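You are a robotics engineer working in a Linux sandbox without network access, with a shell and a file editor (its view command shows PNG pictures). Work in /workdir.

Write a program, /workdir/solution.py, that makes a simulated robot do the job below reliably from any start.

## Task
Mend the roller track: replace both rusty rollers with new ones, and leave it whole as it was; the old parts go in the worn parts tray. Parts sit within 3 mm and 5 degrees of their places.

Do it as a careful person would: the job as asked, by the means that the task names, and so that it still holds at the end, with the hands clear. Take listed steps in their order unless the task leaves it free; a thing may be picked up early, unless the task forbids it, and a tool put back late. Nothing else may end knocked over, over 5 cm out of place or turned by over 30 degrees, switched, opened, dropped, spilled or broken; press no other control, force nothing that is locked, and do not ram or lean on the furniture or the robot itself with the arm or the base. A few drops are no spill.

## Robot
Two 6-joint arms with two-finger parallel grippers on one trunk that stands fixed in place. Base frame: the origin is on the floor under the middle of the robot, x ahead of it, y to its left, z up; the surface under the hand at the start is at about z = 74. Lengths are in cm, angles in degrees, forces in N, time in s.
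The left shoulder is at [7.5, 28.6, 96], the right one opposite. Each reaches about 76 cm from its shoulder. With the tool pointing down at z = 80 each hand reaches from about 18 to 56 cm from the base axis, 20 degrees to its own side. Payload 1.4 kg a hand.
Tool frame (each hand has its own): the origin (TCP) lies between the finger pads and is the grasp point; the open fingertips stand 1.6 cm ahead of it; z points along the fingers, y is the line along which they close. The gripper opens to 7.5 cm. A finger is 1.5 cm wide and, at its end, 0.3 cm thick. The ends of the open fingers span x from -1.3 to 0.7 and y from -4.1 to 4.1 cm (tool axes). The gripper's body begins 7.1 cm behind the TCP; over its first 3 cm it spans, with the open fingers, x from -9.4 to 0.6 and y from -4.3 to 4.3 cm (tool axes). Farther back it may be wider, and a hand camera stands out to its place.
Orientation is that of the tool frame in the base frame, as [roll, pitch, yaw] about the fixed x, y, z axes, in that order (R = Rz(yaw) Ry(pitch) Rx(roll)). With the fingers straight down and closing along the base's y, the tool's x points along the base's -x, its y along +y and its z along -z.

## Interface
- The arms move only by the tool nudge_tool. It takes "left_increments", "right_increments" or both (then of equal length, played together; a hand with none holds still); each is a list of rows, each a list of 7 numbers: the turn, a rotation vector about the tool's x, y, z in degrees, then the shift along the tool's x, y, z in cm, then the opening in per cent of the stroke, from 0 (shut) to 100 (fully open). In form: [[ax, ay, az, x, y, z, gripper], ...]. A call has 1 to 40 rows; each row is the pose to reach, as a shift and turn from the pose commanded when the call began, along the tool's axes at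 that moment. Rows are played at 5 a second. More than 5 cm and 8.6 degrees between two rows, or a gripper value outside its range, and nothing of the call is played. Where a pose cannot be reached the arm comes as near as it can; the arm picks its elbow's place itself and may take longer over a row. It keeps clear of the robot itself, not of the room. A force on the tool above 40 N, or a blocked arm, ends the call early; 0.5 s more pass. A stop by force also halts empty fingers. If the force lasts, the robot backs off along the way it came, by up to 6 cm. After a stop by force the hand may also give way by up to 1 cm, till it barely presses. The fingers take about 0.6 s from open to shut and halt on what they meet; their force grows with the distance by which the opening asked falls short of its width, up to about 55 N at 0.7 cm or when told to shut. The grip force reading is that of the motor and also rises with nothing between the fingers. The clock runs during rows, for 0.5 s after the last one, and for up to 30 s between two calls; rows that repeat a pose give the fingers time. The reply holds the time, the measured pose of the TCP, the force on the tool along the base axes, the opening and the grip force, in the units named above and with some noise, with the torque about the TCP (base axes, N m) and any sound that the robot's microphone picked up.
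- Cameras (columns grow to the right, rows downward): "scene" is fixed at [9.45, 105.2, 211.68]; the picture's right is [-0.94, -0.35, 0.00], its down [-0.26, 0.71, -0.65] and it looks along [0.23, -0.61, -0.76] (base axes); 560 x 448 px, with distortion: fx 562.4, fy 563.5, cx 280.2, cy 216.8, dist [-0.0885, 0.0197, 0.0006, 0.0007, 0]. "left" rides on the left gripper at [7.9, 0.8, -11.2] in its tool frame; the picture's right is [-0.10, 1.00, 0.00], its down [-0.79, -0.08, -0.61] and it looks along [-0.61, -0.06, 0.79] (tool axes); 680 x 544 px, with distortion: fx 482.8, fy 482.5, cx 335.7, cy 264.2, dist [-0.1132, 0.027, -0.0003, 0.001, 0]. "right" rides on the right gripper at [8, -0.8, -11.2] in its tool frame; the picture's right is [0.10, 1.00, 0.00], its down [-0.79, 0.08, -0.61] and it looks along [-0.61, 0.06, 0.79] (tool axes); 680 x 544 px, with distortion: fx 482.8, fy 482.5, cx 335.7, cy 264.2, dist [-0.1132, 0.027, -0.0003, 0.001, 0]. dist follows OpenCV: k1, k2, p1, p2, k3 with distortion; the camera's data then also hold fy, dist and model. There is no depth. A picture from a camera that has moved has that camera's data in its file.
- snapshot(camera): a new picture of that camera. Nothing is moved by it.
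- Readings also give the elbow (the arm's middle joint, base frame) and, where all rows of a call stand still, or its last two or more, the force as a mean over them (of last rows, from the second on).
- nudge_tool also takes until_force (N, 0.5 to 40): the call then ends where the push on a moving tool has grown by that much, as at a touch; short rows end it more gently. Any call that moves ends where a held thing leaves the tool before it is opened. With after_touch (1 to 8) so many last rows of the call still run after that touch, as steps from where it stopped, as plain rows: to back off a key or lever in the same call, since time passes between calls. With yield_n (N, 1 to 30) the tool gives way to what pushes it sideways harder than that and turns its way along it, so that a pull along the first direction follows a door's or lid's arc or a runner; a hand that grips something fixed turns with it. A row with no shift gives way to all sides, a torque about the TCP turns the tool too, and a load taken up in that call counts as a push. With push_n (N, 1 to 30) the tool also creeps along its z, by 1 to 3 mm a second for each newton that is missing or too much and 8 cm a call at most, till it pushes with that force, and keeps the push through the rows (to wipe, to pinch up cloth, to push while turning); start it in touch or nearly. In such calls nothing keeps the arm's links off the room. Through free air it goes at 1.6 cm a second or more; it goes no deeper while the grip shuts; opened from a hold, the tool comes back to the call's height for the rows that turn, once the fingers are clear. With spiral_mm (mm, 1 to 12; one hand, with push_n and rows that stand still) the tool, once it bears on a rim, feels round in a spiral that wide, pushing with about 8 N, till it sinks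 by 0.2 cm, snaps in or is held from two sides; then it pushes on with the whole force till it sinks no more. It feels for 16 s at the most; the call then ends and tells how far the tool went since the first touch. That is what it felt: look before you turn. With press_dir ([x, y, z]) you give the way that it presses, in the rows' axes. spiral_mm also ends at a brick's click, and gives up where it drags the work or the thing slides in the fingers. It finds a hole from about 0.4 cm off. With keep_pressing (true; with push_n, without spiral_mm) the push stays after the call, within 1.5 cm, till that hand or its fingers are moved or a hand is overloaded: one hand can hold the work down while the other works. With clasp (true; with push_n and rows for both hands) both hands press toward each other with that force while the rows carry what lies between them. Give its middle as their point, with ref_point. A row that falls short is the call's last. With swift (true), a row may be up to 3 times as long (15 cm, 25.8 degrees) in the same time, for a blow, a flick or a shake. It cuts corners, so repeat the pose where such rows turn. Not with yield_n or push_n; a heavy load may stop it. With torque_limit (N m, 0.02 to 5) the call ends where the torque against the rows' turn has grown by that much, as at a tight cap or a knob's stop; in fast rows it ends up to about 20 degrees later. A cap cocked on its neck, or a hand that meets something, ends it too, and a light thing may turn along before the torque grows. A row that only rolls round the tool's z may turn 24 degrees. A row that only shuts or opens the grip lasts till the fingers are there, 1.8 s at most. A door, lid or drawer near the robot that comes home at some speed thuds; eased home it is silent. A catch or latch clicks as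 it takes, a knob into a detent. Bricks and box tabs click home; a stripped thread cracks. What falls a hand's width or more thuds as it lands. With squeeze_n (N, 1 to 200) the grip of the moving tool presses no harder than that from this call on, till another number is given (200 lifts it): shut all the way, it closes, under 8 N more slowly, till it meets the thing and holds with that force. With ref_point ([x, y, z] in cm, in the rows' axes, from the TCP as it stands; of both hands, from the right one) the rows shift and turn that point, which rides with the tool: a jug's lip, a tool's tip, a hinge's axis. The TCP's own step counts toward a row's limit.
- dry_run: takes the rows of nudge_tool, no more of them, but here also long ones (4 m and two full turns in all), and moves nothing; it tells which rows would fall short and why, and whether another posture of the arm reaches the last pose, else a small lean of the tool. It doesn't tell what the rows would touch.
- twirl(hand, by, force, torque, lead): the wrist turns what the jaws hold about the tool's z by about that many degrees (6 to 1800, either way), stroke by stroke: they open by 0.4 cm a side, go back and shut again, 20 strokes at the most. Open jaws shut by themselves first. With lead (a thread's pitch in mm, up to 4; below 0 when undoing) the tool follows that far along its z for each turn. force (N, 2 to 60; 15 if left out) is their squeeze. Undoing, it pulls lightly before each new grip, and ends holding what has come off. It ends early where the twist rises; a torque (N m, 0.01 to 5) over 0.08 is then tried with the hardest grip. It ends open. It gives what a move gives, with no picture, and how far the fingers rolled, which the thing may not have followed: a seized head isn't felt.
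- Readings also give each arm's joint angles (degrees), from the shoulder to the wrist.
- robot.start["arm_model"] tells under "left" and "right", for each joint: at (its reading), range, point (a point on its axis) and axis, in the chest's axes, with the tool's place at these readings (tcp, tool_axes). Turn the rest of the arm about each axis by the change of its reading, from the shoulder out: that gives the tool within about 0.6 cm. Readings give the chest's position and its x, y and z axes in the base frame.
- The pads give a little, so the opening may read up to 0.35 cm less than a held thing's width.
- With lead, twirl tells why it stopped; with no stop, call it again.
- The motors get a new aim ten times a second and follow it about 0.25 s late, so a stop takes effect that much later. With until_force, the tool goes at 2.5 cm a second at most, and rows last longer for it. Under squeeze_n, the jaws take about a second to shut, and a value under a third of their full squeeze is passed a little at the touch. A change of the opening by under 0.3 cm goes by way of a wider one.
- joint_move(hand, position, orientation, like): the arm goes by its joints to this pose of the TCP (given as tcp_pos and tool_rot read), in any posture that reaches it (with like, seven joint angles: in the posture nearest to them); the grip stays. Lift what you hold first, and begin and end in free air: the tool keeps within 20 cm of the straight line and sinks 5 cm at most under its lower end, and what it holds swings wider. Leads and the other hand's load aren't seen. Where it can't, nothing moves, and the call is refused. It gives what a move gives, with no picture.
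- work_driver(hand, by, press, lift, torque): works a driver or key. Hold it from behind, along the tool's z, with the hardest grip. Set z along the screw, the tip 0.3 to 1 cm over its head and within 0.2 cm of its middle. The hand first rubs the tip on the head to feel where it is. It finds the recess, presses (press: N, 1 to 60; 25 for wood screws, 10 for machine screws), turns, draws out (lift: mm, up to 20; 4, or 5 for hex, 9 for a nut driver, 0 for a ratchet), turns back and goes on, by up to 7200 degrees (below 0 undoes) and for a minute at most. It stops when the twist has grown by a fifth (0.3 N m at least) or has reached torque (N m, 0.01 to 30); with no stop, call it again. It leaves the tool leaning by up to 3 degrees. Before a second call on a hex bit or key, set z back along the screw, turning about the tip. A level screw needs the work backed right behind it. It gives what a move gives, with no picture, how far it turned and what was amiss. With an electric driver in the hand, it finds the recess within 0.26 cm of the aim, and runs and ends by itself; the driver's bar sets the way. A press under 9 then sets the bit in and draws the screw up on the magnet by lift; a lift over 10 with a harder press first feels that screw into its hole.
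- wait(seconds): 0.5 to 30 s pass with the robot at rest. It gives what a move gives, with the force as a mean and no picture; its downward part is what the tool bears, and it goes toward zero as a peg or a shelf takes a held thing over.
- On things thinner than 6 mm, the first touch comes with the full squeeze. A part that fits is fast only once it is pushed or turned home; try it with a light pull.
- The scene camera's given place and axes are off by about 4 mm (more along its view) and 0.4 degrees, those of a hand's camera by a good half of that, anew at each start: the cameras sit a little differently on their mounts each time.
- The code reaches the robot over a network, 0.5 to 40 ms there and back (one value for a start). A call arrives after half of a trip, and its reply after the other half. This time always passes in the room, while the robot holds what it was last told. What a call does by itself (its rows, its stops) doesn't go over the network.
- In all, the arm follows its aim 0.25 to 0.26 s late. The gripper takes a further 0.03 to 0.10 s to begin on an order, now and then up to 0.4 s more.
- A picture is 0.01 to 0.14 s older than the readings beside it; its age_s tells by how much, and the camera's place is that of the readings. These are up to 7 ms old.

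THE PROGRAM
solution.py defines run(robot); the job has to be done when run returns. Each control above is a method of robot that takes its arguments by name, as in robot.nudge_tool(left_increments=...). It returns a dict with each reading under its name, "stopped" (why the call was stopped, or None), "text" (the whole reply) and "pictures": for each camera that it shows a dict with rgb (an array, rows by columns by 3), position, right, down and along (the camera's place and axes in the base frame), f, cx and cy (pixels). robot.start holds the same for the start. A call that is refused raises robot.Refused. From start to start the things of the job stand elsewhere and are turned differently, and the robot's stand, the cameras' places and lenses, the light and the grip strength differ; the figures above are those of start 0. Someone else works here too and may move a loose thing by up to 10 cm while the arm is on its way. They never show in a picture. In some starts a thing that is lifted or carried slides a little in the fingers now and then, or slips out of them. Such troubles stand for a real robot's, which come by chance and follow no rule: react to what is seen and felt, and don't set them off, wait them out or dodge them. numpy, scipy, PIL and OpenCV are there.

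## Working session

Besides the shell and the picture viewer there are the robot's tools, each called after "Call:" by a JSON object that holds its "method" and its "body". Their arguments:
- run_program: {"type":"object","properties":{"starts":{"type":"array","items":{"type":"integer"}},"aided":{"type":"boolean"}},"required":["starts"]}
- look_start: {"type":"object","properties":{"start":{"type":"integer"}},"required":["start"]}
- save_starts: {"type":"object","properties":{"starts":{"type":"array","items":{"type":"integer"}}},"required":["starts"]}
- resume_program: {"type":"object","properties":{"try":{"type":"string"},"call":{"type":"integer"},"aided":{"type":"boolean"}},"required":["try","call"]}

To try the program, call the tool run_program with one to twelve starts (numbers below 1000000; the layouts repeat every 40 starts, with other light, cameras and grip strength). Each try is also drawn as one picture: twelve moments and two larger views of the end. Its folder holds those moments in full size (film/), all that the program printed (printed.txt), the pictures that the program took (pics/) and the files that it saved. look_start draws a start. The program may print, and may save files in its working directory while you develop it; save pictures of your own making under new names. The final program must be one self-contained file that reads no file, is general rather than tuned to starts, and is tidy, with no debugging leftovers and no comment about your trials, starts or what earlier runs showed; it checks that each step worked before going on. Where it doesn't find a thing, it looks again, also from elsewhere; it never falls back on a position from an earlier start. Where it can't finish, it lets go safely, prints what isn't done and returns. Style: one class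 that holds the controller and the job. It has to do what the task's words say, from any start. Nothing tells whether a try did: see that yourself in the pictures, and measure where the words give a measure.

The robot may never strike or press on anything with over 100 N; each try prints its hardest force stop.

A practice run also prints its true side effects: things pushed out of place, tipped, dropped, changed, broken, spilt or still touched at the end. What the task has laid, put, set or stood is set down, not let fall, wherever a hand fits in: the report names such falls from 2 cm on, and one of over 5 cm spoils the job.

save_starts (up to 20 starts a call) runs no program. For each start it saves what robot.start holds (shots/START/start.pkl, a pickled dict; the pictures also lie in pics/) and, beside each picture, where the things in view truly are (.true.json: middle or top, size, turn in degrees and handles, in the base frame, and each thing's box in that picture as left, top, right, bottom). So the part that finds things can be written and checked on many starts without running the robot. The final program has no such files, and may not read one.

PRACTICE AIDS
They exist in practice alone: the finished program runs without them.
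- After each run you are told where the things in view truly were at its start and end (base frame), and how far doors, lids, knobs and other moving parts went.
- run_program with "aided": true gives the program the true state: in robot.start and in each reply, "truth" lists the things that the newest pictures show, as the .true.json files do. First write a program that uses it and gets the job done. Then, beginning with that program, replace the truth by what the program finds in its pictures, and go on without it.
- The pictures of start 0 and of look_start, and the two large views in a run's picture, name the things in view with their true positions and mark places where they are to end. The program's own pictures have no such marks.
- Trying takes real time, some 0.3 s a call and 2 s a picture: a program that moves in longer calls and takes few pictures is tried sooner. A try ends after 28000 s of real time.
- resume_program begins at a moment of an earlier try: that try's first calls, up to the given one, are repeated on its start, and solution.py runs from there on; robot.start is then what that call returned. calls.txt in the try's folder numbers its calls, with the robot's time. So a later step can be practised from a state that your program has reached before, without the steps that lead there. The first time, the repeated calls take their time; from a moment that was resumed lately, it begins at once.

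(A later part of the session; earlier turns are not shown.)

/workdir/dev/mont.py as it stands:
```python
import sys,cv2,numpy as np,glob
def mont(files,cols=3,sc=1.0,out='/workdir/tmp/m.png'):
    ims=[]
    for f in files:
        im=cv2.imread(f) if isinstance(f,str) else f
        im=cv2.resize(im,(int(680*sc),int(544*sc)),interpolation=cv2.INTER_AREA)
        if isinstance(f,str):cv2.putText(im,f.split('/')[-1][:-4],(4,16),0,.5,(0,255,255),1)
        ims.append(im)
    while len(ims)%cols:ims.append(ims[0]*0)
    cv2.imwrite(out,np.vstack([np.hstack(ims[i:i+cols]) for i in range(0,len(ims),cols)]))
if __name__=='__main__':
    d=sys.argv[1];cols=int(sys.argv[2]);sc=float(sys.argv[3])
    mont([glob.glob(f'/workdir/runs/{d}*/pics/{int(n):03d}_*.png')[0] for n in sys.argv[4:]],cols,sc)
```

```bash
cd /workdir/dev; sed -n 1,420p p3_job.py
```

```text
# ---------------------------------------------------------------- the robot and its job

class Trouble(Exception):
    """A step did not work; the job goes on from what is then known."""


class TrackMender:
    """Lifts the near rail off, tilts the rollers out from under the far one and in again, and refits the rail."""

    def __init__(self, robot):
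        self.robot = robot
        self.reading = dict(robot.start)
        self.arms = self.left, self.right = self.make_arm('left', 1), self.make_arm('right', -1)
        self.track = self.tray = None
        self.slots, self.worn = None, []
        self.loose_rail = None
        self.strays = []
        self.spares_near = np.array([40.0, 28.0])
        self.discarded = 0
        self.bench = np.zeros(GRID.shape[:2], np.float32)
        self.troubles = 0

    # ---- arms

    def make_arm(self, name, side):
        model = self.reading['arm_model'][name]
        chest = pose(self.reading['chest position'], rotation(self.reading['chest axes']))
        joints = np.flatnonzero(np.linalg.norm(model['axis'], axis=1) > 0.5)
        low, high = np.array(model['range'])[joints].T
        arm = SimpleNamespace(
            name=name, side=side, low=low, high=high, at=np.array(model['at'])[joints],
            points=apply(chest, np.array(model['point'])[joints]),
            axes=unit(np.array(model['axis'])[joints]) @ chest[:3, :3].T,
            tool_at=chest @ pose(model['tcp'], rotation(model['tool_axes'])),
            way=np.zeros(6), bias=np.zeros(6), lift=0.0, lifted=0.0, opening=7.5,
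            error=np.zeros(6), levelled=False, parked=False, load=None)
        arm.aim, arm.command, arm.read = arm.at.copy(), arm.tool_at, self.read_pose(arm)
        view = make_view(self.reading['pictures'][name])
        fingers = fit_gripper(view, arm.read, side, self.width(arm))
        arm.lens = inverse(arm.read) @ view.T
        arm.mount = inverse(arm.read) @ fingers.T if fingers.support > 0.3 else np.eye(4)
        return arm

    def read_pose(self, arm):
        R = Rotation.from_euler('xyz', self.reading[arm.name + '_tool_rot'], degrees=True).as_matrix()
        return pose(self.reading[arm.name + '_tcp_pos'], R)

    def width(self, arm):
        return self.reading[arm.name + '_grip_width']

    def tool(self, arm):
        """Where the tool truly is, as far as readings and pictures tell."""
        return nudged(arm.read @ arm.mount, arm.error)

    def aimed(self, arm):
        return nudged(forward(arm, arm.aim)[0] @ arm.mount, arm.error)

    def as_read(self, arm, T):
        return nudged(T, -arm.error) @ inverse(arm.mount)

    def posture(self, arm, T):
        """Joint angles for a tool pose, and the degrees left to the nearest limit (below 0: out of reach)."""
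        target, q = self.as_read(arm, T), arm.at.copy()
        q[0] += heading(target[:3, 3] - arm.points[0]) - heading(arm.tool_at[:3, 3] - arm.points[0])
        roll = q[5] + angles(forward(arm, q)[0][:3, :3].T @ target[:3, :3])[2]
        q[5] = np.clip((roll + 180) % 360 - 180, arm.low[5], arm.high[5])
        q, miss = solve(arm, target, q)
        room = (np.minimum(q - arm.low, arm.high - q) - [1, 1, 18, 1, 1, 1]).min()
        return q, room if miss < 0.05 else min(room, 0) - 10 * miss

    def play(self, arm, aims, hold):
        """Takes the joints through these angles, leading each by its friction and by the force it is to lift with."""
        commands = []
        for q, lift in zip(aims, np.linspace(arm.lifted, arm.lift, len(aims) + 1)[1:]):
            arm.way, arm.aim = np.clip(arm.way + (q - arm.aim) / 0.1, -1, 1), q
            T, J = forward(arm, q)
            friction = np.array([0.25, 0.2 + 0.014 * apart(T[:3, 3], arm.points[0]), 0.3, 0.3, 0.3, 0.25])
            lever = T[:3, :3] @ inverse(arm.load.grip)[:3, 3] if arm.load else np.zeros(3)
            torque = lift * (np.degrees(J[2]) + np.cross(lever, Z) @ J[3:])
            commands.append(forward(arm, q + arm.bias + arm.way * friction + SOFTNESS * torque)[0])
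        commands = between([arm.command] + commands, 4.8, 8.2) + commands[-1:] * hold
        arm.lifted, arm.parked = arm.lift, False
        while commands:
            batch, commands = commands[:40], commands[40:]
            steps = [inverse(arm.command) @ T for T in batch]
            rows = [np.r_[angles(T[:3, :3]), T[:3, 3], 100 * arm.opening / 7.5].tolist() for T in steps]
            try:
                self.reading.update(self.robot.nudge_tool(**{arm.name + '_increments': rows}))
            except self.robot.Refused as refusal:
                arm.aim = solve(arm, arm.read, arm.aim)[0]
                raise Trouble(f'a move was refused: {refusal}') from None
            arm.command, arm.read = batch[-1], self.read_pose(arm)
            if self.reading['stopped']:
                log('STOPPED', self.reading['text'])  # DEV
                arm.aim = solve(arm, arm.read, arm.aim)[0]
                arm.command = forward(arm, arm.aim + arm.bias)[0]
                raise Trouble(f'the {arm.name} arm stopped: {self.reading["stopped"]}')
            if arm.load and self.width(arm) < arm.load.width - 0.8:
                raise Trouble(f'the {arm.name} hand has lost its part')

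    def move(self, arm, *poses, step=2.5, hold=2, touch=False):
        """Moves the tool through these poses. Unless it may end in touch, what it falls short by is learnt."""
        aims, q = [], arm.aim
        for T in between([self.aimed(arm), *poses], step, min(7.0, 4 * step)):
            q, miss = solve(arm, self.as_read(arm, T), q)
            if miss > 1.5:
                raise Trouble(f'the {arm.name} hand cannot reach there')
            aims.append(q)
        self.play(arm, aims, hold)
        lag = arm.aim - solve(arm, arm.read, arm.aim, 0)[0]
        log('  move', arm.name[0], 't', self.reading['t'], 'at', self.tool(arm)[:3, 3], 'off', gap(poses[-1], self.tool(arm)), 'lag', lag, 'F', self.reading[arm.name + '_ft_force'], 'w', self.width(arm))  # DEV
        if not touch:
            arm.bias = np.clip(arm.bias + 0.25 * np.clip(lag, -1, 1), -2, 2)

    def travel(self, arm, T):
        """Goes up, across and down to a tool pose, turning the way round that the wrist can."""
        for other in self.arms:
            if other is not arm and not other.parked and not self.out_of_way(arm, T):
                self.park(other)
        a, b = (shifted(P, Z * max(0, CROSSING_Z - P[2, 3])) for P in (self.aimed(arm), T))
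        change = self.posture(arm, b)[0] - solve(arm, self.as_read(arm, a), arm.aim)[0]
        spin = change[0] - change[5]
        rest = gap(a, nudged(b, np.r_[0, 0, 0, -spin * Z]))
        path = [nudged(nudged(a, s * rest), np.r_[0, 0, 0, s * spin * Z]) for s in np.linspace(0, 1, 4)]
        self.move(arm, *path, T, step=3.0 if arm.load else 4.0)

    def parking(self, arm):
        return flat(26, 42 * arm.side, BENCH_Z + 26, 180 + 25 * arm.side) @ grip_pose(0, 0, 0)

    def out_of_way(self, arm, T):
        return apart(T[:3, 3], self.parking(arm)[:3, 3]) < 0.01

    def park(self, arm):
        self.travel(arm, self.parking(arm))
        arm.parked = True

    def carry(self, arm, frame, *poses, **how):
        """Moves the held part through poses that are given in that frame."""
        self.move(arm, *[frame @ P @ arm.load.grip for P in poses], **how)

    def carried(self, arm):
        """The held part's pose in the track's frame."""
        return inverse(self.track) @ self.tool(arm) @ inverse(arm.load.grip)

    def set_fingers(self, arm, opening):
        arm.opening = opening
        self.play(arm, [arm.aim], 2)

    def release(self, arm, opening):
        """Lets go of a part that is borne from below, and draws the hand up."""
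        arm.load, arm.lift = None, 0.0
        self.set_fingers(arm, opening)
        self.move(arm, shifted(self.aimed(arm), 6 * Z), step=1.5)

    # ---- looking

    def look(self, arm):
        view = make_view(self.robot.snapshot(camera=arm.name)['pictures'][arm.name])
        arm.read = view.T @ inverse(arm.lens)
        view.T = self.tool(arm) @ inverse(arm.mount) @ arm.lens
        hide_gripper(view, self.tool(arm), arm.side, self.width(arm))
        if arm.load:
            hide_solids(view, self.held(arm))
        shown.append(view)  # DEV
        return view

    def look_over(self, arm, place):
        """A picture from well above a place on the bench; after trouble, from another side."""
        yaw = heading(arm.points[0, :2] - place[:2]) + (0, 30, -30)[self.troubles % 3]
        target = flat(place[0], place[1], BENCH_Z + 3, yaw)
        options = [target @ grip_pose(0, 0, pitch) @ pose((7.0, 0, -back))
                   for back in (22, 18) for pitch in (0, -10, 10, -20, 20, 30, 40)]
        options = [T for T in options if T[2, 3] > BENCH_Z + 16]
        self.travel(arm, max(options, key=lambda T: min(self.posture(arm, T)[1], 8)))
        return self.look(arm)

    def search(self, what, spot, near, arm=None):
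        """Looks at a place, then farther and farther from it, till spot(arm, view) has its thing well in view."""
        places = [(x, y) for x in (28, 42, 56) for y in range(-55, 56, 22)]
        for place in [near] + sorted(places, key=lambda p: apart(p, near)):
            for _ in range(3):
                hand = arm or (self.left if place[1] > 10 else self.right)
                try:
                    view = self.look_over(hand, np.array(place, float))
                except Trouble:
                    if self.reading['stopped'] or hand.load:
                        raise
                    break
                T = spot(hand, view)
                log('search', what, place, None if T is None else T[:3, 3])  # DEV
                if T is None:
                    break
                if apart(T[:3, 3], place) < 8:
                    return T
                place = T[:2, 3]
        raise Trouble(f'{what} was not found')

    def held(self, arm):
        return placed(arm.load.model, self.tool(arm) @ inverse(arm.load.grip)) if arm.load else []

    def track_model(self):
        return track_model(self.slots, (FAR,) if self.loose_rail else (NEAR, FAR))

    def fit_track(self, arm, view, model, T, doubt, reach):
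        about = pose(self.tool(arm)[:3, 3])
        lean = 1.2 if arm.levelled else 3.0
        found = fit(view, placed(model, inverse(about) @ T), about, [doubt, doubt, 0.5, lean, lean, 3 * doubt],
                    reach, self.held(arm))
        log('  track', len(shown), found.d, 'sup %.2f %d' % (found.support, found.count))  # DEV
        return found.T @ inverse(about) @ T if found.support > 0.42 and found.count > 50 else None

    def anchor(self, arm, view, seen):
        """Takes the track's seen pose as the measure of how this hand's readings err."""
        fix = self.track @ inverse(seen)
        view.T = fix @ view.T
        arm.error, arm.levelled = gap(arm.read @ arm.mount, fix @ self.tool(arm)), True

    def see_track(self, arm):
        view = self.look(arm)
        for shift, reach in ((0 * X, 32), (0 * X, 60), (X, 40), (-X, 40), (Y, 40), (-Y, 40)):
            seen = self.fit_track(arm, view, self.track_model(), self.track @ pose(1.5 * shift), 0.8, reach)
            if seen is not None:
                self.anchor(arm, view, seen)
                return view
        arm.levelled = False
        raise Trouble('the track is not where it was')

    def spot_track(self, arm, view):
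        for T in matches(view, TEAL, 6.5, (17, 1.2), (-RAIL_Y, RAIL_Y), 0.2)[:4]:
            T = facing(shifted(T, -6.5 * Z), -Y)
            slots = self.slots or slot_paints(view, T)
            model = self.track_model() if self.slots else track_model(slots, (NEAR, FAR))
            seen = self.fit_track(arm, view, model, T, 1.2, 30)
            if seen is None:
                continue
            about = pose(self.tool(arm)[:3, 3])
            level = about @ pose(R=turn(np.cross(seen[:3, 2], Z), np.degrees(1))) @ inverse(about) @ seen
            if self.track is None or apart(level[:3, 3], self.track[:3, 3]) > 3.5 or not self.slots:
                self.track = flat(level[0, 3], level[1, 3], BENCH_Z, heading(level[:3, 0]))
            self.anchor(arm, view, seen)
            self.note_bench(view)
            self.seen_slots = slot_paints(view, self.track)
            return self.track
        return None

    def find_track(self, arm):
        self.search('the track', self.spot_track, (42, -6) if self.track is None else self.track[:2, 3], arm)

    def note_bench(self, view):
        self.bench[from_above(view, view.bench, 0) > 0.6] = 1

    def spot_tray(self, arm, view):
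        for T in matches(view, RED, 2.5, TRAY_HALF, least=0.15)[:2]:
            fits = [fit(view, tray_model(), T @ flat(0, 0, -2.5, yaw), [2, 2, 0.4, 1, 1, 6], 45, self.held(arm))
                    for yaw in (0, 90)]
            found = max(fits, key=lambda f: f.support * f.count)
            log('  tray', len(shown), found.d, 'sup %.2f %d' % (found.support, found.count), found.sigma)  # DEV
            if found.support > 0.5 and found.count > 30:
                return facing(found.T, arm.points[0] - found.T[:3, 3])
        return None

    def fit_part(self, view, part, doubt, reach):
        """A loose part's pose near the one it is thought to have, or None."""
        roll = 5 if part.paint == TEAL else 0.01
        found = fit(view, part.model, part.T, [doubt, doubt, doubt, roll, 4 * doubt, 4 * doubt], reach,
                    placed(self.track_model(), self.track))
        log('  part', len(shown), found.T[:3, 3], found.d, 'sup %.2f %d' % (found.support, found.count))  # DEV
        found.T = found.T if part.paint == TEAL else upright(found.T)
        return found

    def loose_parts(self, view, paint):
        """The poses of all parts of that kind in view that don't sit in the track."""
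        seats = [slot_pose(slot) for slot, there in enumerate(self.slots) if there == paint] + [rail_pose(FAR)]
        half, height = ((17, 1.1), 2.0) if paint == TEAL else ((7, 1.3 if paint == STEEL else 1.8), 3.5)
        taken, out = [(self.track @ seat)[:3, 3] for seat in seats], []
        for T in matches(view, paint, height, half):
            if any(apart(T[:3, 3], p) < 2 for p in taken):
                continue
            part = make_part(paint, shifted(T, -0.8 * Z))
            found = self.fit_part(view, part, 1.5, 30)
            if (found.support > 0.62 and found.count > 40 and 0 < found.T[2, 3] - BENCH_Z < 11
                    and all(np.linalg.norm(found.T[:3, 3] - p) > 2.5 for p in taken)):
                out.append(found.T)
                taken.append(found.T[:3, 3])
        return out

    def see_load(self, arm, view):
        """Measures how the part lies in the fingers, in which it may have slid."""
        part, others = arm.load, placed(self.track_model(), self.track)
        spread = [0.5, 0.1, 0.4, 1.0 if part.paint == TEAL else 0.01, 3, 0.5]
        best = None
        for along, pitch in [(0, 0)] + [(a, p) for p in (0, 7, -7, 15, -15) for a in (0, 1, -1, 2.2, -2.2)][1:]:
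            T = self.tool(arm) @ inverse(part.grip) @ pose(along * X, turn(Y, pitch))
            found = fit(view, part.model, T, spread, 32, others)
            if best is None or found.support * found.count > best.support * best.count:
                best = found
            if best.support > 0.6:
                break
        log('  load', best.d, 'sup %.2f %d' % (best.support, best.count), best.sigma, (along, pitch))  # DEV
        if best.support > 0.35 and best.count > 15:
            part.grip = inverse(best.T) @ self.tool(arm)

    def see_both(self, arm):
        self.see_load(arm, self.see_track(arm))
        return self.carried(arm)

    def sits(self, view, paint, seat):
        """Whether the picture shows such a part sitting at this pose in the track."""
        part = make_part(paint, self.track @ seat)
        found = self.fit_part(view, part, 0.5, 30)
        ends = np.outer([-1, 1], X) * (PIN_X if paint == TEAL else AXLE)
        off = apply(inverse(part.T) @ found.T, ends) - ends
        log('  sits', off.ravel())  # DEV
        return found.support > 0.4 and np.abs(off).max() < 0.6

    # ---- taking hold

    def headroom(self, T):
        """How far the hand's camera and body are above the bench and the track at this tool pose."""
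        points = apply(T, [[x, y, z] for x, z in ((10, -10), (11.3, -12), (0.8, -6.4), (-9.4, -7.1)) for y in (-3, 3)])
        return (points[:, 2] - BENCH_Z - 7 * within(points, self.track, (18, 11))).min()

    def plan(self, arm, part, goals):
        """The best way for this hand to hold a part so as to reach it and its goals: (merit, part's pose, grip)."""
        rail, options = part.paint == TEAL, []
        for T in [part.T] + ([] if part.seat is not None and not rail else [part.T @ flat(0, 0, 0, 180)]):
            for k, pitch in enumerate((20, 14, 26, 8, 0) if rail else (30, 25, 35, 20, 42, 12)):
                grip = grip_pose(3.7, 0.9, pitch) if rail else grip_pose(0, 0.3, pitch)
                tools = [P @ grip for P in [T, shifted(T, 8 * Z)] + [facing(G, T[:3, 0]) if rail else G for G in goals]]
                room = min(min(self.posture(arm, P)[1], 6 * self.headroom(P)) for P in tools)
                options.append((min(room, 12) - 0.5 * k, T, grip))
                if room > 12:
                    break
        return max(options, key=lambda option: option[0])

    def slot_goals(self, slot):
        return [self.track @ P for P in (slot_pose(slot), slot_pose(slot, 9, 4, 13), slot_pose(slot, 7, 9, 13))]

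    def locate(self, arm, part):
        if part.seat is not None:
            self.see_track(arm)
            return
        view = self.look(arm)
        for doubt, reach in ((0.6, 30), (1.5, 70)):
            found = self.fit_part(view, part, doubt, reach)
            if found.support > 0.5 and found.count > 20:
                part.T = found.T
                return
        raise Trouble('the part is not where it was')

    def pick(self, arm, part, T, grip):
        log('PICK', arm.name, part.paint, T[:3, 3], heading(T[:3, 0]), grip[:3, 3], np.degrees(np.arcsin(grip[2, 0])))  # DEV
        part.T, arm.opening = T, part.width + 2.3
        self.travel(arm, shifted(part.T @ grip, 7.5 * Z))
        self.locate(arm, part)
        for _ in range(3):
            self.move(arm, shifted(part.T @ grip, 3.6 * Z))
            self.locate(arm, part)
            if apart((part.T @ grip)[:3, 3], self.tool(arm)[:3, 3]) < 0.7:
                break
        self.move(arm, part.T @ grip, step=1.0, touch=True)
        if self.tool(arm)[2, 3] - (part.T @ grip)[2, 3] > 1.2:
            raise Trouble('the fingers met something on their way down')
        self.set_fingers(arm, 0)
        if abs(self.width(arm) - part.width) > 0.35:
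            raise Trouble('the fingers did not close on the part')
        held = inverse(part.T) @ self.tool(arm)
        part.grip = grip_pose(held[0, 3], held[2, 3], -np.degrees(np.arcsin(held[2, 0])))
        arm.load = part

    def lift(self, arm, height):
        arm.lift = arm.load.weight
        self.move(arm, shifted(self.aimed(arm), height * Z), step=0.8)

    # ---- the rail

    def free_spot(self, arm, part, grip):
        """The nearest pose at which a part lies on clear bench and the hand can put it there, or None."""
        room = self.bench * ~within(GRID, self.track, (19, 13.4))
        half, height = ((18, 2.0), RAIL_HALF[2]) if part.paint == TEAL else ((10, 4), RADIUS)
        options = []
        for twist in (0, -12, 12, -25, 25):
            yaw = heading(part.T[:3, 0]) + twist
            kernel = stamp(yaw, half)
            clear = cv2.filter2D(room, -1, kernel / kernel.sum(), borderType=cv2.BORDER_CONSTANT) > 0.99
            options += [(apart(p, part.T[:3, 3]) + 0.3 * abs(twist), yaw, *p) for p in GRID[:, ::4][clear[:, ::4]]]
        tried = []
        for _, yaw, x, y, z in sorted(options):
            if len(tried) < 25 and all(apart((x, y), p) > 2.5 for p in tried):
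                tried.append((x, y))
                T = flat(x, y, z + height, yaw)
                if self.headroom(T @ grip) > 1 and all(self.posture(arm, shifted(T, up * Z) @ grip)[1] > 3 for up in (0, 11)):
                    return T
        return None

    def take_rail(self):
        part = make_part(TEAL, self.track @ rail_pose(), rail_pose())
        arm, (_, T, grip) = self.best_hand(part, [])
        part.T = T
        for x, y in ((0, -16), (0, 16), (12, -16), (12, 16), (-12, -16), (-12, 16), (26, 0)):
            if self.free_spot(arm, part, grip) is not None:
                break
            self.note_bench(self.look_over(arm, apply(self.track, (x, y, 0))))
        else:
            raise Trouble('there is no room to lay the rail down')
        self.pick(arm, part, T, grip)
        self.loose_rail, part.seat = part, None
        self.lift(arm, 4)

    def best_hand(self, part, goals):
        """The right hand if it has room enough, else the one that has more, with its plan."""
        best = None
        for arm in (self.right, self.left):
            plan = self.plan(arm, part, goals)
            if best is None or plan[0] > best[1][0]:
                best = arm, plan
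            if plan[0] > 3:
                break
        return best
```

```bash
cd /workdir/dev; sed -n 421,900p p3_job.py; cat rp.py mv.py
```

```text
    def lay_aside(self, arm):
        part = arm.load
        for _ in range(3):
            T = self.free_spot(arm, part, part.grip)
            if T is None:
                break
            log('LAY', inverse(self.track)[:3] @ T[:, 3], heading(T[:3, 0]) - heading(self.track[:3, 0]))  # DEV
            self.travel(arm, shifted(T, 9 * Z) @ part.grip)
            view = self.look(arm)
            self.see_load(arm, view)
            things = from_above(view, np.isin(view.label, (WOOD, RED, RUST)), 2) > 0.5
            if things[within(GRID, T, (17, 1.5))].mean() < 0.03:
                self.carry(arm, T, pose(1.0 * Z), step=1.5, hold=0, touch=True)
                arm.lift = 0.0
                self.carry(arm, T, pose(), step=0.35, touch=True)
                part.T = self.tool(arm) @ inverse(part.grip)
                part.T = flat(part.T[0, 3], part.T[1, 3], T[2, 3], heading(part.T[:3, 0]))
                self.release(arm, part.width + 1.6)
                return
            self.bench[things] = 0
        raise Trouble('there is no room to lay the part down')

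    def fetch_rail(self):
        part = self.loose_rail

        def spot(arm, view):
            return min(self.loose_parts(view, TEAL), key=lambda T: apart(T[:3, 3], part.T[:3, 3]), default=None)

        part.T = facing(self.search('the rail', spot, part.T[:2, 3]), part.T[:3, 0])
        arm, (_, T, grip) = self.best_hand(part, [self.track @ rail_pose(NEAR, up) for up in (0, 6)])
        self.pick(arm, part, T, grip)
        self.lift(arm, 3)

    def seat_rail(self, arm):
        """Lowers the rail onto its two pins; if it stays on their tips, it is wriggled till they find the holes."""
        part = arm.load
        seat = facing(self.track @ rail_pose(), (self.tool(arm) @ inverse(part.grip))[:3, 0])
        holes = np.outer([-PIN_X, PIN_X], X)

        def heights():
            off = apply(inverse(seat) @ self.track @ self.carried(arm), holes) - holes
            log('  holes', off.ravel())  # DEV
            return off[:, 2]

        self.travel(arm, seat @ pose(5.5 * Z) @ part.grip)
        for _ in range(6):
            self.see_both(arm)
            self.carry(arm, seat, pose(3.0 * Z), step=1.0)
            self.see_both(arm)
            heights()  # DEV
            self.carry(arm, seat, pose(0.9 * Z), step=0.5, hold=0, touch=True)
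            heights()  # DEV
            arm.lift = 0.0
            self.carry(arm, seat, pose(0.5 * Z), step=0.2, touch=True)
            if heights().max() > 0.6:
                self.carry(arm, seat, *[flat(0.6 * np.sin(k * np.pi / 16), 0, 0.8, 1.6 * (-1) ** (k // 2))
                                        for k in range(32)], pose(0.5 * Z), touch=True)
            if heights().min() < 0.6:
                arm.lift = -1.0
                self.carry(arm, seat, pose(), step=0.3, touch=True)
                self.see_both(arm)
                if heights().max() < 0.45:
                    break
            arm.lift = part.weight
            self.carry(arm, seat, pose(1.5 * Z), pose(4.5 * Z), step=0.8)
        else:
            raise Trouble('the rail does not go onto its pins')
        self.release(arm, part.width + 2.0)
        view = self.see_track(arm)
        part.T = seat
        if not self.sits(view, TEAL, inverse(self.track) @ seat):
            raise Trouble('the rail does not sit on its pins')
        self.loose_rail = None

    # ---- the rollers

    def draw_out(self, arm, slot):
        """Raises the roller's near end over the bar and draws its far axle out from under the rail."""
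        arm.lift = 0.8 * arm.load.weight
        self.carry(arm, self.track, slot_pose(slot, 9.05, 3.9, 6), slot_pose(slot, 8.95, 4.0, 13), step=0.45, hold=1,
                   touch=True)
        self.back_out(arm, slot)

    def back_out(self, arm, slot):
        arm.lift = arm.load.weight
        self.carry(arm, self.track, slot_pose(slot, 6.8, 4.1, 13), step=0.45, hold=1, touch=True)
        if apply(self.carried(arm), -AXLE * X)[1] > BAR_IN - 0.2:
            raise Trouble('the roller does not come free')
        self.carry(arm, self.track, slot_pose(slot, 6.8, 8, 13), step=1.2)

    def take_roller(self, slot, onward=None):
        part = make_part(self.slots[slot], self.track @ slot_pose(slot), slot_pose(slot))
        goals = self.slot_goals(slot) + ([] if onward is None else self.slot_goals(onward))
        _, T, grip = self.plan(self.right, part, goals)
        self.pick(self.right, part, T, grip)
        self.slots[slot], part.seat, part.slot = None, None, onward
        self.draw_out(self.right, slot)

    def fetch_roller(self, paint, near):
        def spot(arm, view):
            poses = [T for T in self.loose_parts(view, paint) if not self.in_tray(T)]
            return min(poses, key=lambda T: apart(T[:3, 3], near), default=None)

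        part = make_part(paint, self.search('a roller', spot, near))
        empty = [slot for slot in range(4, -1, -1) if self.slots[slot] is None]
        options = []
        for slot in ([None] if paint == RUST else []) + empty:
            arm, plan = self.best_hand(part, [self.tray_goal(0)] if slot is None else self.slot_goals(slot))
            options.append((plan[0], slot, arm, plan))
            log('option', slot, arm.name, plan[0])  # DEV
            if plan[0] > 3:
                break
        _, part.slot, arm, (_, T, grip) = max(options, key=lambda option: option[0])
        if not arm.levelled:
            self.spares_near = part.T[:2, 3]
            return self.find_track(arm)
        self.pick(arm, part, T, grip)
        if self.strays:
            self.strays.pop()
        else:
            self.spares_near = part.T[:2, 3]
        self.lift(arm, 3)

    def insert(self, arm):
        """Slides the far axle into its slot under the rail, feeling for it if need be, and lowers the near end."""
        part, slot = arm.load, arm.load.slot

        def tips():
            off = apply(self.carried(arm), [-AXLE * X, AXLE * X]) - [(slot - 2) * SPACING, 0, 0]
            log('  tips', off.ravel())  # DEV
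            return off

        self.travel(arm, self.track @ slot_pose(slot, 6.8, 9.5, 13) @ part.grip)
        for _ in range(5):
            self.see_both(arm)
            self.carry(arm, self.track, slot_pose(slot, 6.5, 4.6, 13), step=1.0)
            self.see_both(arm)
            tips()  # DEV
            self.carry(arm, self.track, slot_pose(slot, 7.3, 4.05, 13), slot_pose(slot, 8.9, 4.0, 13), step=0.4, touch=True)
            if tips()[0, 1] < 8.3:
                centre = slot_pose(slot, 8.8, 4.0, 13)
                spiral = [turn(np.cos(k * np.pi / 4) * Z + np.sin(k * np.pi / 4) * Y, 0.8 + k / 14) for k in range(28)]
                self.carry(arm, self.track, *[centre @ pose(R=R) for R in spiral], centre, touch=True)
            self.see_both(arm)
            if tips()[0, 1] > 8.3:
                arm.lift = 0.0
                self.carry(arm, self.track, slot_pose(slot, 9.1, 3.95, 12), slot_pose(slot, 9.15, 3.9, 6),
                           slot_pose(slot, 9.15), step=0.4, touch=True)
                self.see_both(arm)
                if np.abs(tips()[:, 2] - AXLE_Z).max() < 0.45:
                    break
                self.draw_out(arm, slot)
            else:
                self.back_out(arm, slot)
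        else:
            raise Trouble('the roller does not go into its slot')
        self.strays.append((part.paint, (self.track @ slot_pose(slot))[:2, 3]))
        self.release(arm, part.width + 1.8)
        if not self.sits(self.see_track(arm), part.paint, slot_pose(slot)):
            raise Trouble('the roller does not sit in its slot')
        self.strays.pop()
        self.slots[slot] = part.paint

    def in_tray(self, T):
        return self.tray is not None and within(T[:3, 3], self.tray, TRAY_HALF - 1) and T[2, 3] < BENCH_Z + 4.5

    def tray_goal(self, lane):
        return self.tray @ pose((0, lane, TRAY_FLOOR + RADIUS))

    def find_tray(self):
        self.tray = self.search('the tray', self.spot_tray, (42, -40) if self.tray is None else self.tray[:2, 3],
                                self.right)

    def see_tray(self, arm, view):
        found = fit(view, tray_model(), self.tray, [1, 1, 0.4, 1, 1, 3], 45, self.held(arm))
        log('  tray', len(shown), found.d, 'sup %.2f %d' % (found.support, found.count), found.sigma)  # DEV
        if found.support > 0.5 and found.count > 15 and found.sigma[:2].max() < 0.5:
            self.tray = found.T
            return True
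        return False

    def free_lane(self, view):
        """The middle of the widest strip of the tray in which no roller lies."""
        rust = (from_above(view, view.label == RUST, 3.0) > 0.5) & within(GRID, self.tray, TRAY_HALF - 0.5)
        if rust.sum() < 30:
            return None
        low, high = np.percentile(apply(inverse(self.tray), GRID[rust])[:, 1], [3, 97])
        lane = (high + TRAY_HALF[1]) / 2 if low + high < 0 else (low - TRAY_HALF[1]) / 2
        return np.clip(lane, -5, 5)

    def discard(self, arm):
        part, lane = arm.load, self.lane
        for _ in range(4):
            self.travel(arm, shifted(self.tray_goal(lane), 7.5 * Z) @ part.grip)
            view, before = self.look(arm), self.tray
            self.see_load(arm, view)
            if not self.see_tray(arm, view):
                self.find_tray()
            elif apart(before[:3, 3], self.tray[:3, 3]) < 2:
                break
        else:
            raise Trouble('the tray cannot be made out')
        goal = self.tray_goal(lane)
        self.carry(arm, goal, pose(5 * Z), pose(Z), step=1.5, hold=0, touch=True)
        arm.lift = 0.0
        self.carry(arm, goal, pose(), step=0.35, touch=True)
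        if (self.tool(arm) @ inverse(part.grip))[2, 3] > goal[2, 3] + 1.5:
            self.lift(arm, 7)
            self.lane = -lane
            raise Trouble('the roller met something in the tray')
        self.release(arm, part.width + 1.0)
        self.discarded += 1
        self.tray_known = False

    def check_tray(self):
        def spot(arm, view):
            T = self.spot_tray(arm, view)
            if T is not None:
                self.tray = T
                self.lane = self.free_lane(view) or 3.8
                log('lane', self.lane, [T[:3, 3] for T in self.loose_parts(view, RUST) if self.in_tray(T)])  # DEV
            return T

        self.search('the tray', spot, (42, -40) if self.tray is None else self.tray[:2, 3], self.right)
        self.tray_known = True

    # ---- the job

    def survey(self):
        self.find_track(self.right)
        if None in self.seen_slots:
            raise Trouble('not all rollers of the track are in view')
        self.slots = self.seen_slots
        self.worn = [slot for slot, paint in enumerate(self.slots) if paint == RUST]
        self.tray_known = False
        log('slots', self.slots)  # DEV

    def next_step(self):
        """Does what the state of things calls for; False when nothing is left to do."""
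        if self.slots is None:
            self.survey()
            return True
        arm = next((arm for arm in self.arms if arm.load), None)
        empty = [slot for slot, paint in enumerate(self.slots) if paint is None]
        fresh = [slot for slot in self.worn if self.slots[slot] == STEEL and empty and slot < empty[-1]]
        mended = self.slots == [STEEL] * 5
        if not (arm or self.right).levelled:
            self.find_track(arm or self.right)
        elif arm and arm.load.paint == TEAL:
            self.seat_rail(arm) if mended else self.lay_aside(arm)
        elif arm:
            self.discard(arm) if arm.load.slot is None else self.insert(arm)
        elif not self.tray_known:
            self.check_tray()
        elif self.strays:
            self.fetch_roller(*self.strays[-1])
        elif not mended and not self.loose_rail:
            self.take_rail()
        elif RUST in self.slots:
            self.take_roller(self.slots.index(RUST))
        elif fresh:
            self.take_roller(fresh[0], empty[-1])
        elif empty:
            self.fetch_roller(STEEL, self.spares_near)
        elif self.loose_rail:
            self.fetch_rail()
        else:
            return False
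        return True

    def recover(self):
        """Notes a part that has left the fingers, and brings empty hands up."""
        for arm in self.arms:
            part = arm.load
            if part and self.width(arm) < part.width - 0.8:
                part.T = self.tool(arm) @ inverse(part.grip)
                arm.load, arm.lift = None, 0.0
                if part.paint != TEAL:
                    self.strays.append((part.paint, part.T[:2, 3]))
            if not arm.load and self.tool(arm)[2, 3] < CROSSING_Z - 1:
                self.set_fingers(arm, min(7.5, self.width(arm) + 1.5))
                self.move(arm, shifted(self.aimed(arm), 6 * Z), step=1.5)

    def mend(self):
        while self.troubles < 6:
            try:
                if not self.next_step():
                    break
            except Trouble as trouble:
                print('Trouble:', trouble)
                self.troubles += 1
                self.recover()
        for arm in self.arms:
            if not arm.parked:
                self.park(arm)
        print('END', self.slots, self.loose_rail is None, self.discarded, self.troubles)


def run(robot):
    robot = Recorder(robot)  # DEV
    try:  # DEV
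        TrackMender(robot).mend()
    finally:  # DEV
        robot.save()  # DEV
# offline replay of a run's log with the current solution.py
import sys,glob,pickle,os,numpy as np
sys.path.insert(0,'/workdir')
import solution as S
class Replay:
    class Refused(Exception):pass
    def __init__(s,d): s.start,s.calls=pickle.load(open(d+'/log.pkl','rb'));s.k=0
    def __getattr__(s,name):
        def call(**kw):
            if s.k>=len(s.calls): raise SystemExit('log ends')
            n,k,r=s.calls[s.k];s.k+=1
            if n!=name: raise SystemExit('diverged at %d'%s.k)
            return r
        return call
if __name__=='__main__':
    os.makedirs('/workdir/tmp/rp',exist_ok=True);os.chdir('/workdir/tmp/rp')
    S.run(Replay(glob.glob('/workdir/runs/'+sys.argv[1]+'*')[0]))
import sys,glob
from mont import mont
d=glob.glob(f'/workdir/runs/{sys.argv[1]}*')[0]
mont([f'{d}/v{int(n):03d}.jpg' for n in sys.argv[4:]],int(sys.argv[2]),float(sys.argv[3]))
```

```bash
cd /workdir/dev; cat mont.py; ls ../runs; grep -n "part\|load\|PICK\|tips\|Trouble" ../runs/007_start0*/printed.txt | cut -c1-220 | head -80; python3 mv.py 007_start0 3 0.8 8 12 18 19 20 21
```

```text
import sys,cv2,numpy as np,glob
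def mont(files,cols=3,sc=1.0,out='/workdir/tmp/m.png'):
    ims=[]
    for f in files:
        im=cv2.imread(f) if isinstance(f,str) else f
        im=cv2.resize(im,(int(680*sc),int(544*sc)),interpolation=cv2.INTER_AREA)
        if isinstance(f,str):cv2.putText(im,f.split('/')[-1][:-4],(4,16),0,.5,(0,255,255),1)
        ims.append(im)
    while len(ims)%cols:ims.append(ims[0]*0)
    cv2.imwrite(out,np.vstack([np.hstack(ims[i:i+cols]) for i in range(0,len(ims),cols)]))
if __name__=='__main__':
    d=sys.argv[1];cols=int(sys.argv[2]);sc=float(sys.argv[3])
    mont([glob.glob(f'/workdir/runs/{d}*/pics/{int(n):03d}_*.png')[0] for n in sys.argv[4:]],cols,sc)
003_start0
004_start10
004_start5
005_start5
006_start0
007_start0
007_start1
007_start2
8:  part 2 [ 49.5 -17.   76.7] [0. 0. 0. 0. 0. 0.] sup 0.00 0
11:PICK right 1 [40.27 -7.8  79.8 ] -89.73814732508056 [3.7 0.  0.9] -20.0
20:  load [ 0.08 -0.02 -0.   -0.01 -0.18  0.13] sup 0.76 50 [0.06 0.02 0.05 0.96 0.21 0.07] (0, 0)
24:PICK right 2 [49.07 -1.16 77.8 ] -179.73814732508058 [0.  0.  0.3] -29.999999999999996
34:  load [-0.02 -0.01 -0.03  0.   -0.1  -0.05] sup 0.44 24 [0.06 0.02 0.03 0.01 0.15 0.15] (-2.2, -15)
41:  part 9 [ 45.84 -48.69  76.55] [-0.14 -0.21 -0.15 -0.   -0.83 -0.61] sup 0.43 42
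44:PICK right 2 [ 49.13 -14.36  77.8 ] -179.73814732508058 [0.  0.  0.3] -29.999999999999996
54:  load [-0.02 -0.01 -0.41 -0.   -3.78  0.03] sup 0.34 20 [0.06 0.01 0.04 0.01 0.19 0.12] (-2.2, -15)
61:  part 13 [ 46.38 -41.49  76.48] [-0.12  0.   -0.22 -0.    0.62 -0.93] sup 0.53 53
62:  part 13 [ 45.82 -48.53  76.42] [-0.68 -0.1  -0.28  0.   -0.3  -1.26] sup 0.46 41
67:  part 14 [47.06 23.9  76.17] [ 0.51 -0.46 -0.53  0.    0.13 -0.36] sup 0.96 86
68:  part 14 [40.6  25.33 76.24] [-0.15 -0.13 -0.46  0.   -0.28 -0.12] sup 0.97 87
69:  part 14 [69.66 15.82 78.66] [-0.08 -0.68  1.96 -0.    4.77  3.85] sup 0.49 37
70:  part 14 [73.78 20.56 75.85] [-0.67 -0.51 -0.85 -0.    7.75  3.7 ] sup 0.40 19
71:  part 14 [71.64 15.67 76.61] [-0.13  0.37 -0.09 -0.   -2.2   1.87] sup 0.44 43
72:  part 14 [ 52.5 -10.   76.7] [0. 0. 0. 0. 0. 0.] sup 0.00 0
73:  part 14 [52.   3.5 76.7] [-0.  0. -0.  0. -0. -0.] sup 0.00 0
85:  part 17 [46.66 25.94 76.23] [ 1.08 -0.37 -0.47  0.   -2.15  4.19] sup 0.93 71
86:  part 17 [40.14 27.42 76.38] [-0.05 -0.16 -0.32 -0.   -1.57 -0.29] sup 0.98 93
87:  part 17 [71.72  3.95 76.95] [-0.21 -0.18  0.25  0.   -3.98 -0.03] sup 0.48 16
88:  part 17 [77.81 -0.6  77.  ] [-0.04 -1.74  0.3   0.    0.28  0.45] sup 0.41 9
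89:  part 17 [74.35 21.78 76.66] [-0.12 -0.72 -0.04  0.   -1.34  0.35] sup 0.45 15
90:  part 17 [72.01 17.55 76.29] [-1.   -0.38 -0.41  0.   -0.86  3.15] sup 0.42 38
91:  part 17 [69.19 13.03 77.9 ] [ 1.64 -1.58  1.2   0.    0.43 -3.  ] sup 0.49 45
94:PICK right 7 [40.14 27.42 76.38] -102.29405142996823 [0.  0.  0.3] -42.0
97:  part 18 [39.07 27.96 76.97] [-0.31 -1.17  0.58 -0.    2.4   3.08] sup 0.34 14
98:  part 18 [38.91 27.49 78.14] [ 0.14 -1.22  1.76 -0.    0.64 -0.17] sup 0.69 29
100:  part 19 [38.88 27.86 77.84] [-0.33 -0.11 -0.3  -0.    0.18 -0.25] sup 0.70 30
105:  load [-0.25 -0.   -0.06  0.    0.32  0.  ] sup 0.92 12 [0.04 0.05 0.24 0.01 1.99 0.42] (0, 0)
108:  load [-0.3  -0.   -0.06  0.    0.23  0.02] sup 0.83 10 [0.04 0.05 0.25 0.01 2.11 0.42] (0, 0)
109:  tips [  0.35   6.42   4.35   0.37 -11.29   8.56]
111:  tips [ 0.04  7.59  2.89  0.07 -9.97  7.67]
114:  load [-0.32  0.   -0.02  0.    0.1   0.02] sup 0.83 10 [0.04 0.05 0.26 0.01 2.18 0.43] (0, 0)
115:  tips [ -0.02   7.54   3.03   0.06 -10.04   7.73]
119:  load [-0.25 -0.   -0.03 -0.   -0.07  0.03] sup 1.00 12 [0.04 0.05 0.25 0.01 2.11 0.42] (0, 0)
122:  load [-0.28 -0.   -0.01  0.    0.09  0.03] sup 0.92 11 [0.04 0.05 0.26 0.01 2.18 0.43] (0, 0)
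123:  tips [  0.11   6.39   4.58   0.08 -11.33   8.75]
125:  tips [ 0.05  7.7   3.08  0.1  -9.87  7.81]
128:  load [-0.3  -0.   -0.01  0.    0.06  0.03] sup 0.83 10 [0.04 0.05 0.26 0.01 2.18 0.43] (0, 0)
129:  tips [ -0.34   7.53   3.05  -0.21 -10.04   7.78]
133:  load [-0.25 -0.   -0.02 -0.   -0.02  0.01] sup 0.92 11 [0.04 0.05 0.26 0.01 2.18 0.43] (0, 0)
136:  load [-0.27 -0.   -0.01  0.    0.02  0.03] sup 0.75 9 [0.04 0.05 0.26 0.01 2.18 0.43] (0, 0)
137:  tips [  0.07   6.35   4.55   0.11 -11.37   8.74]
139:  tips [ 0.09  7.73  2.9   0.12 -9.83  7.69]
142:  load [-0.3  -0.   -0.02  0.    0.04  0.03] sup 0.83 10 [0.04 0.05 0.26 0.01 2.18 0.43] (0, 0)
143:  tips [ -0.16   7.53   3.12   0.   -10.04   7.86]
147:  load [-0.25 -0.01 -0.11  0.    0.31  0.01] sup 0.92 11 [0.04 0.05 0.25 0.01 2.11 0.42] (0, 0)
150:  load [-0.26 -0.01 -0.09  0.    0.44  0.02] sup 0.75 9 [0.04 0.05 0.25 0.01 2.12 0.43] (0, 0)
151:  tips [  0.03   6.26   4.66   0.03 -11.47   8.77]
153:  tips [ 0.09  7.76  3.07  0.06 -9.79  7.88]
156:  load [-0.27 -0.01 -0.11  0.    0.32  0.03] sup 0.83 10 [0.04 0.05 0.25 0.01 2.11 0.42] (0, 0)
157:  tips [ -0.12   7.55   3.17  -0.07 -10.01   7.94]
161:  load [-0.25 -0.01 -0.1   0.    0.31  0.01] sup 0.92 11 [0.04 0.05 0.25 0.01 2.11 0.42] (0, 0)
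164:  load [-0.27 -0.   -0.09  0.    0.42  0.01] sup 0.83 10 [0.04 0.05 0.25 0.01 2.12 0.43] (0, 0)
165:  tips [  0.09   6.5    4.72   0.03 -11.23   8.82]
167:  tips [ 0.12  7.75  2.94  0.11 -9.79  7.78]
170:  load [-0.29 -0.   -0.11  0.    0.27  0.02] sup 0.92 11 [0.04 0.05 0.25 0.01 2.11 0.42] (0, 0)
171:  tips [ -0.1    7.55   3.02   0.04 -10.     7.84]
174:Trouble: the roller does not go into its slot
177:  load [-0.26 -0.01 -0.11 -0.    0.16 -0.01] sup 0.85 11 [0.04 0.05 0.25 0.01 2.07 0.42] (0, 0)
180:  load [-0.27 -0.   -0.09  0.    0.41  0.01] sup 0.92 11 [0.04 0.05 0.25 0.01 2.11 0.42] (0, 0)
181:  tips [  0.09   6.52   4.46   0.07 -11.19   8.64]
183:  tips [ 0.12  7.71  2.92  0.17 -9.83  7.78]
186:  load [-0.28 -0.   -0.09  0.    0.17  0.04] sup 0.92 11 [0.04 0.05 0.25 0.01 2.11 0.42] (0, 0)
187:  tips [ -0.19   7.57   3.09  -0.02 -10.     7.86]
191:  load [-0.26 -0.   -0.07  0.    0.24  0.01] sup 0.92 11 [0.04 0.05 0.25 0.01 2.11 0.42] (0, 0)
194:  load [-0.27 -0.   -0.06  0.    0.29  0.02] sup 0.92 11 [0.04 0.05 0.25 0.01 2.11 0.42] (0, 0)
195:  tips [  0.13   6.38   4.62   0.1  -11.33   8.82]
197:  tips [ 0.16  7.73  2.88  0.18 -9.82  7.71]
200:  load [-0.27 -0.   -0.08  0.    0.15  0.04] sup 0.83 10 [0.04 0.05 0.25 0.01 2.11 0.42] (0, 0)
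201:  tips [ -0.2    7.56   3.07  -0.07 -10.01   7.82]
205:  load [-0.29 -0.01 -0.28  0.    0.54  0.07] sup 0.75 12 [0.04 0.05 0.23 0.01 1.97 0.42] (0, 0)
208:  load [-0.28  0.    0.31 -0.   -1.37  0.03] sup 0.48 10 [0.04 0.05 0.04 0.01 0.31 0.42] (-2.2, -15)
209:  tips [  0.2    6.56   4.61   0.17 -11.16   8.75]
211:  tips [ 0.14  7.76  2.95  0.19 -9.8   7.76]
214:  load [-0.35 -0.   -0.3   0.    0.21  0.05] sup 0.83 15 [0.05 0.05 0.05 0.01 0.38 0.41] (0, 0)
215:  tips [-0.08  7.57  3.21 -0.   -9.99  7.98]
219:  load [ 0.15 -0.12 -0.38  0.    2.2   0.29] sup 0.55 12 [0.04 0.04 0.04 0.01 0.32 0.33] (-2.2, -15)
222:  load [ 0.5   0.03 -0.38  0.    2.98  0.1 ] sup 0.64 7 [0.04 0.05 0.26 0.01 2.18 0.43] (0, -7)
223:  tips [  0.02   6.51   4.75  -0.08 -11.23   8.82]
```

View /workdir/tmp/m.png

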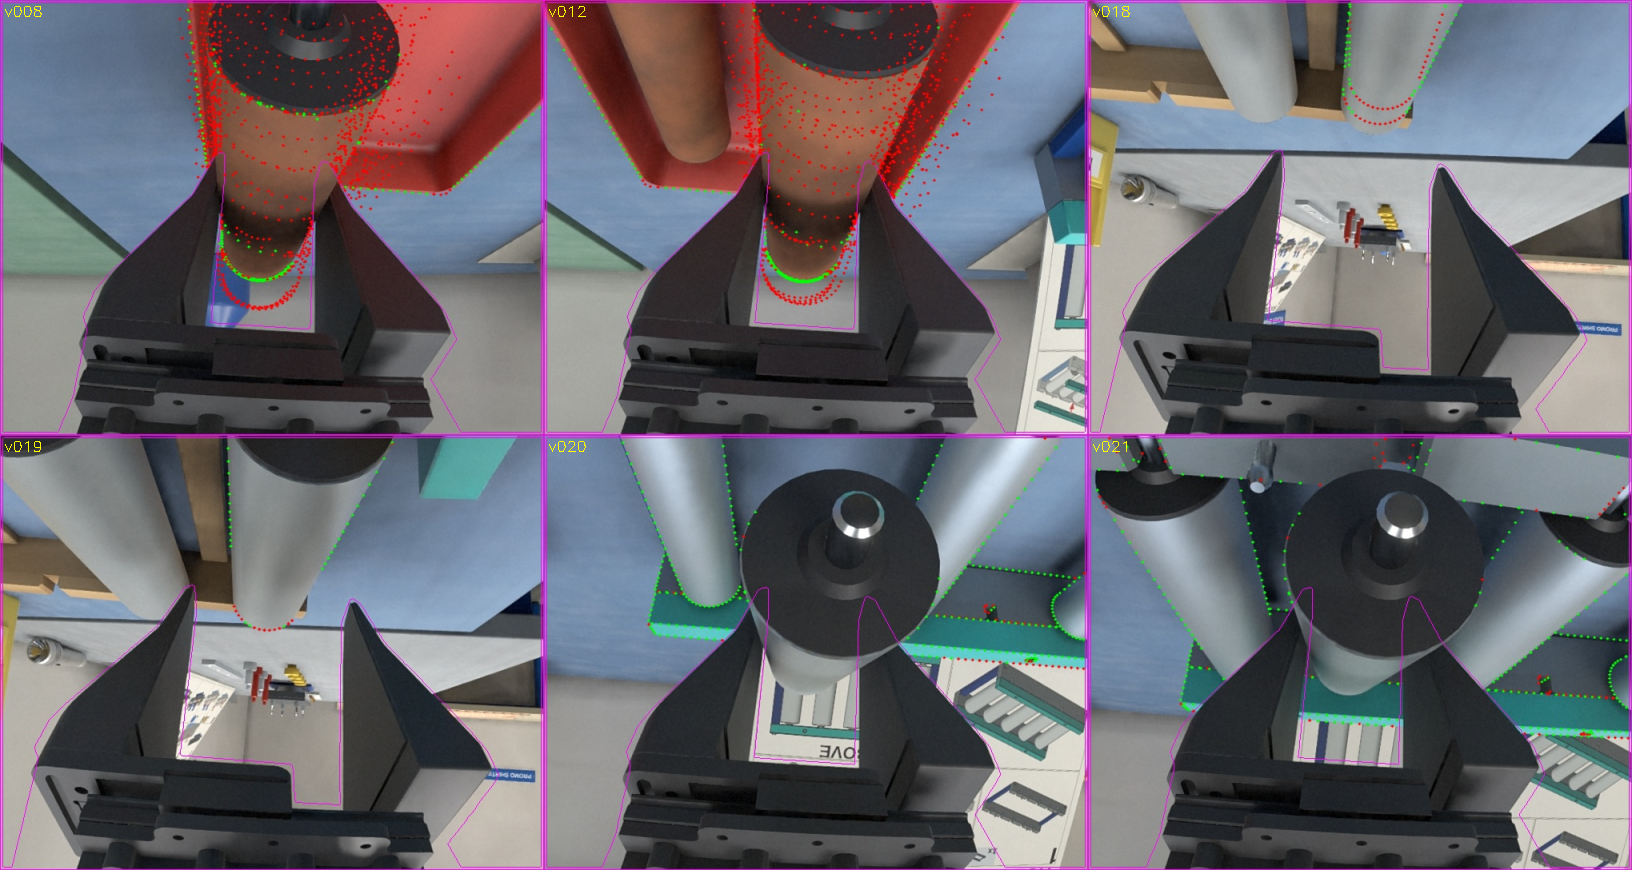

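```bash
cd /workdir/dev; ls ../runs/007_start0*/pics | sed -n 1,60p | tr '\n' ' '; python3 - <<'E'
import cv2,glob,numpy as np
f=sorted(glob.glob('/workdir/runs/007_start0*/pics/*right.png'))
print(len(f))
a=cv2.imread(f[20]);b=cv2.imread(f[8])
g=lambda im:(255*(im/255)**.6).astype(np.uint8)
cv2.imwrite('/workdir/tmp/m.png',np.hstack([cv2.resize(g(im)[0:400,200:560],None,fx=2.2,fy=2.2,interpolation=cv2.INTER_CUBIC) for im in (a,b)]))
E
```

```text
000_left.json 000_left.png 000_right.json 000_right.png 000_scene.json 000_scene.png 004_right.json 004_right.png 006_right.json 006_right.png 009_right.json 009_right.png 011_right.json 011_right.png 017_right.json 017_right.png 025_right.json 025_right.png 027_right.json 027_right.png 036_right.json 036_right.png 043_right.json 043_right.png 046_right.json 046_right.png 048_right.json 048_right.png 057_right.json 057_right.png 064_right.json 064_right.png 068_left.json 068_left.png 071_left.json 071_left.png 073_left.json 073_left.png 076_left.json 076_left.png 080_right.json 080_right.png 082_right.json 082_right.png 088_right.json 088_right.png 091_right.json 091_right.png 095_right.json 095_right.png 098_right.json 098_right.png 100_right.json 100_right.png 104_right.json 104_right.png 108_right.json 108_right.png 110_right.json 110_right.png 106
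```

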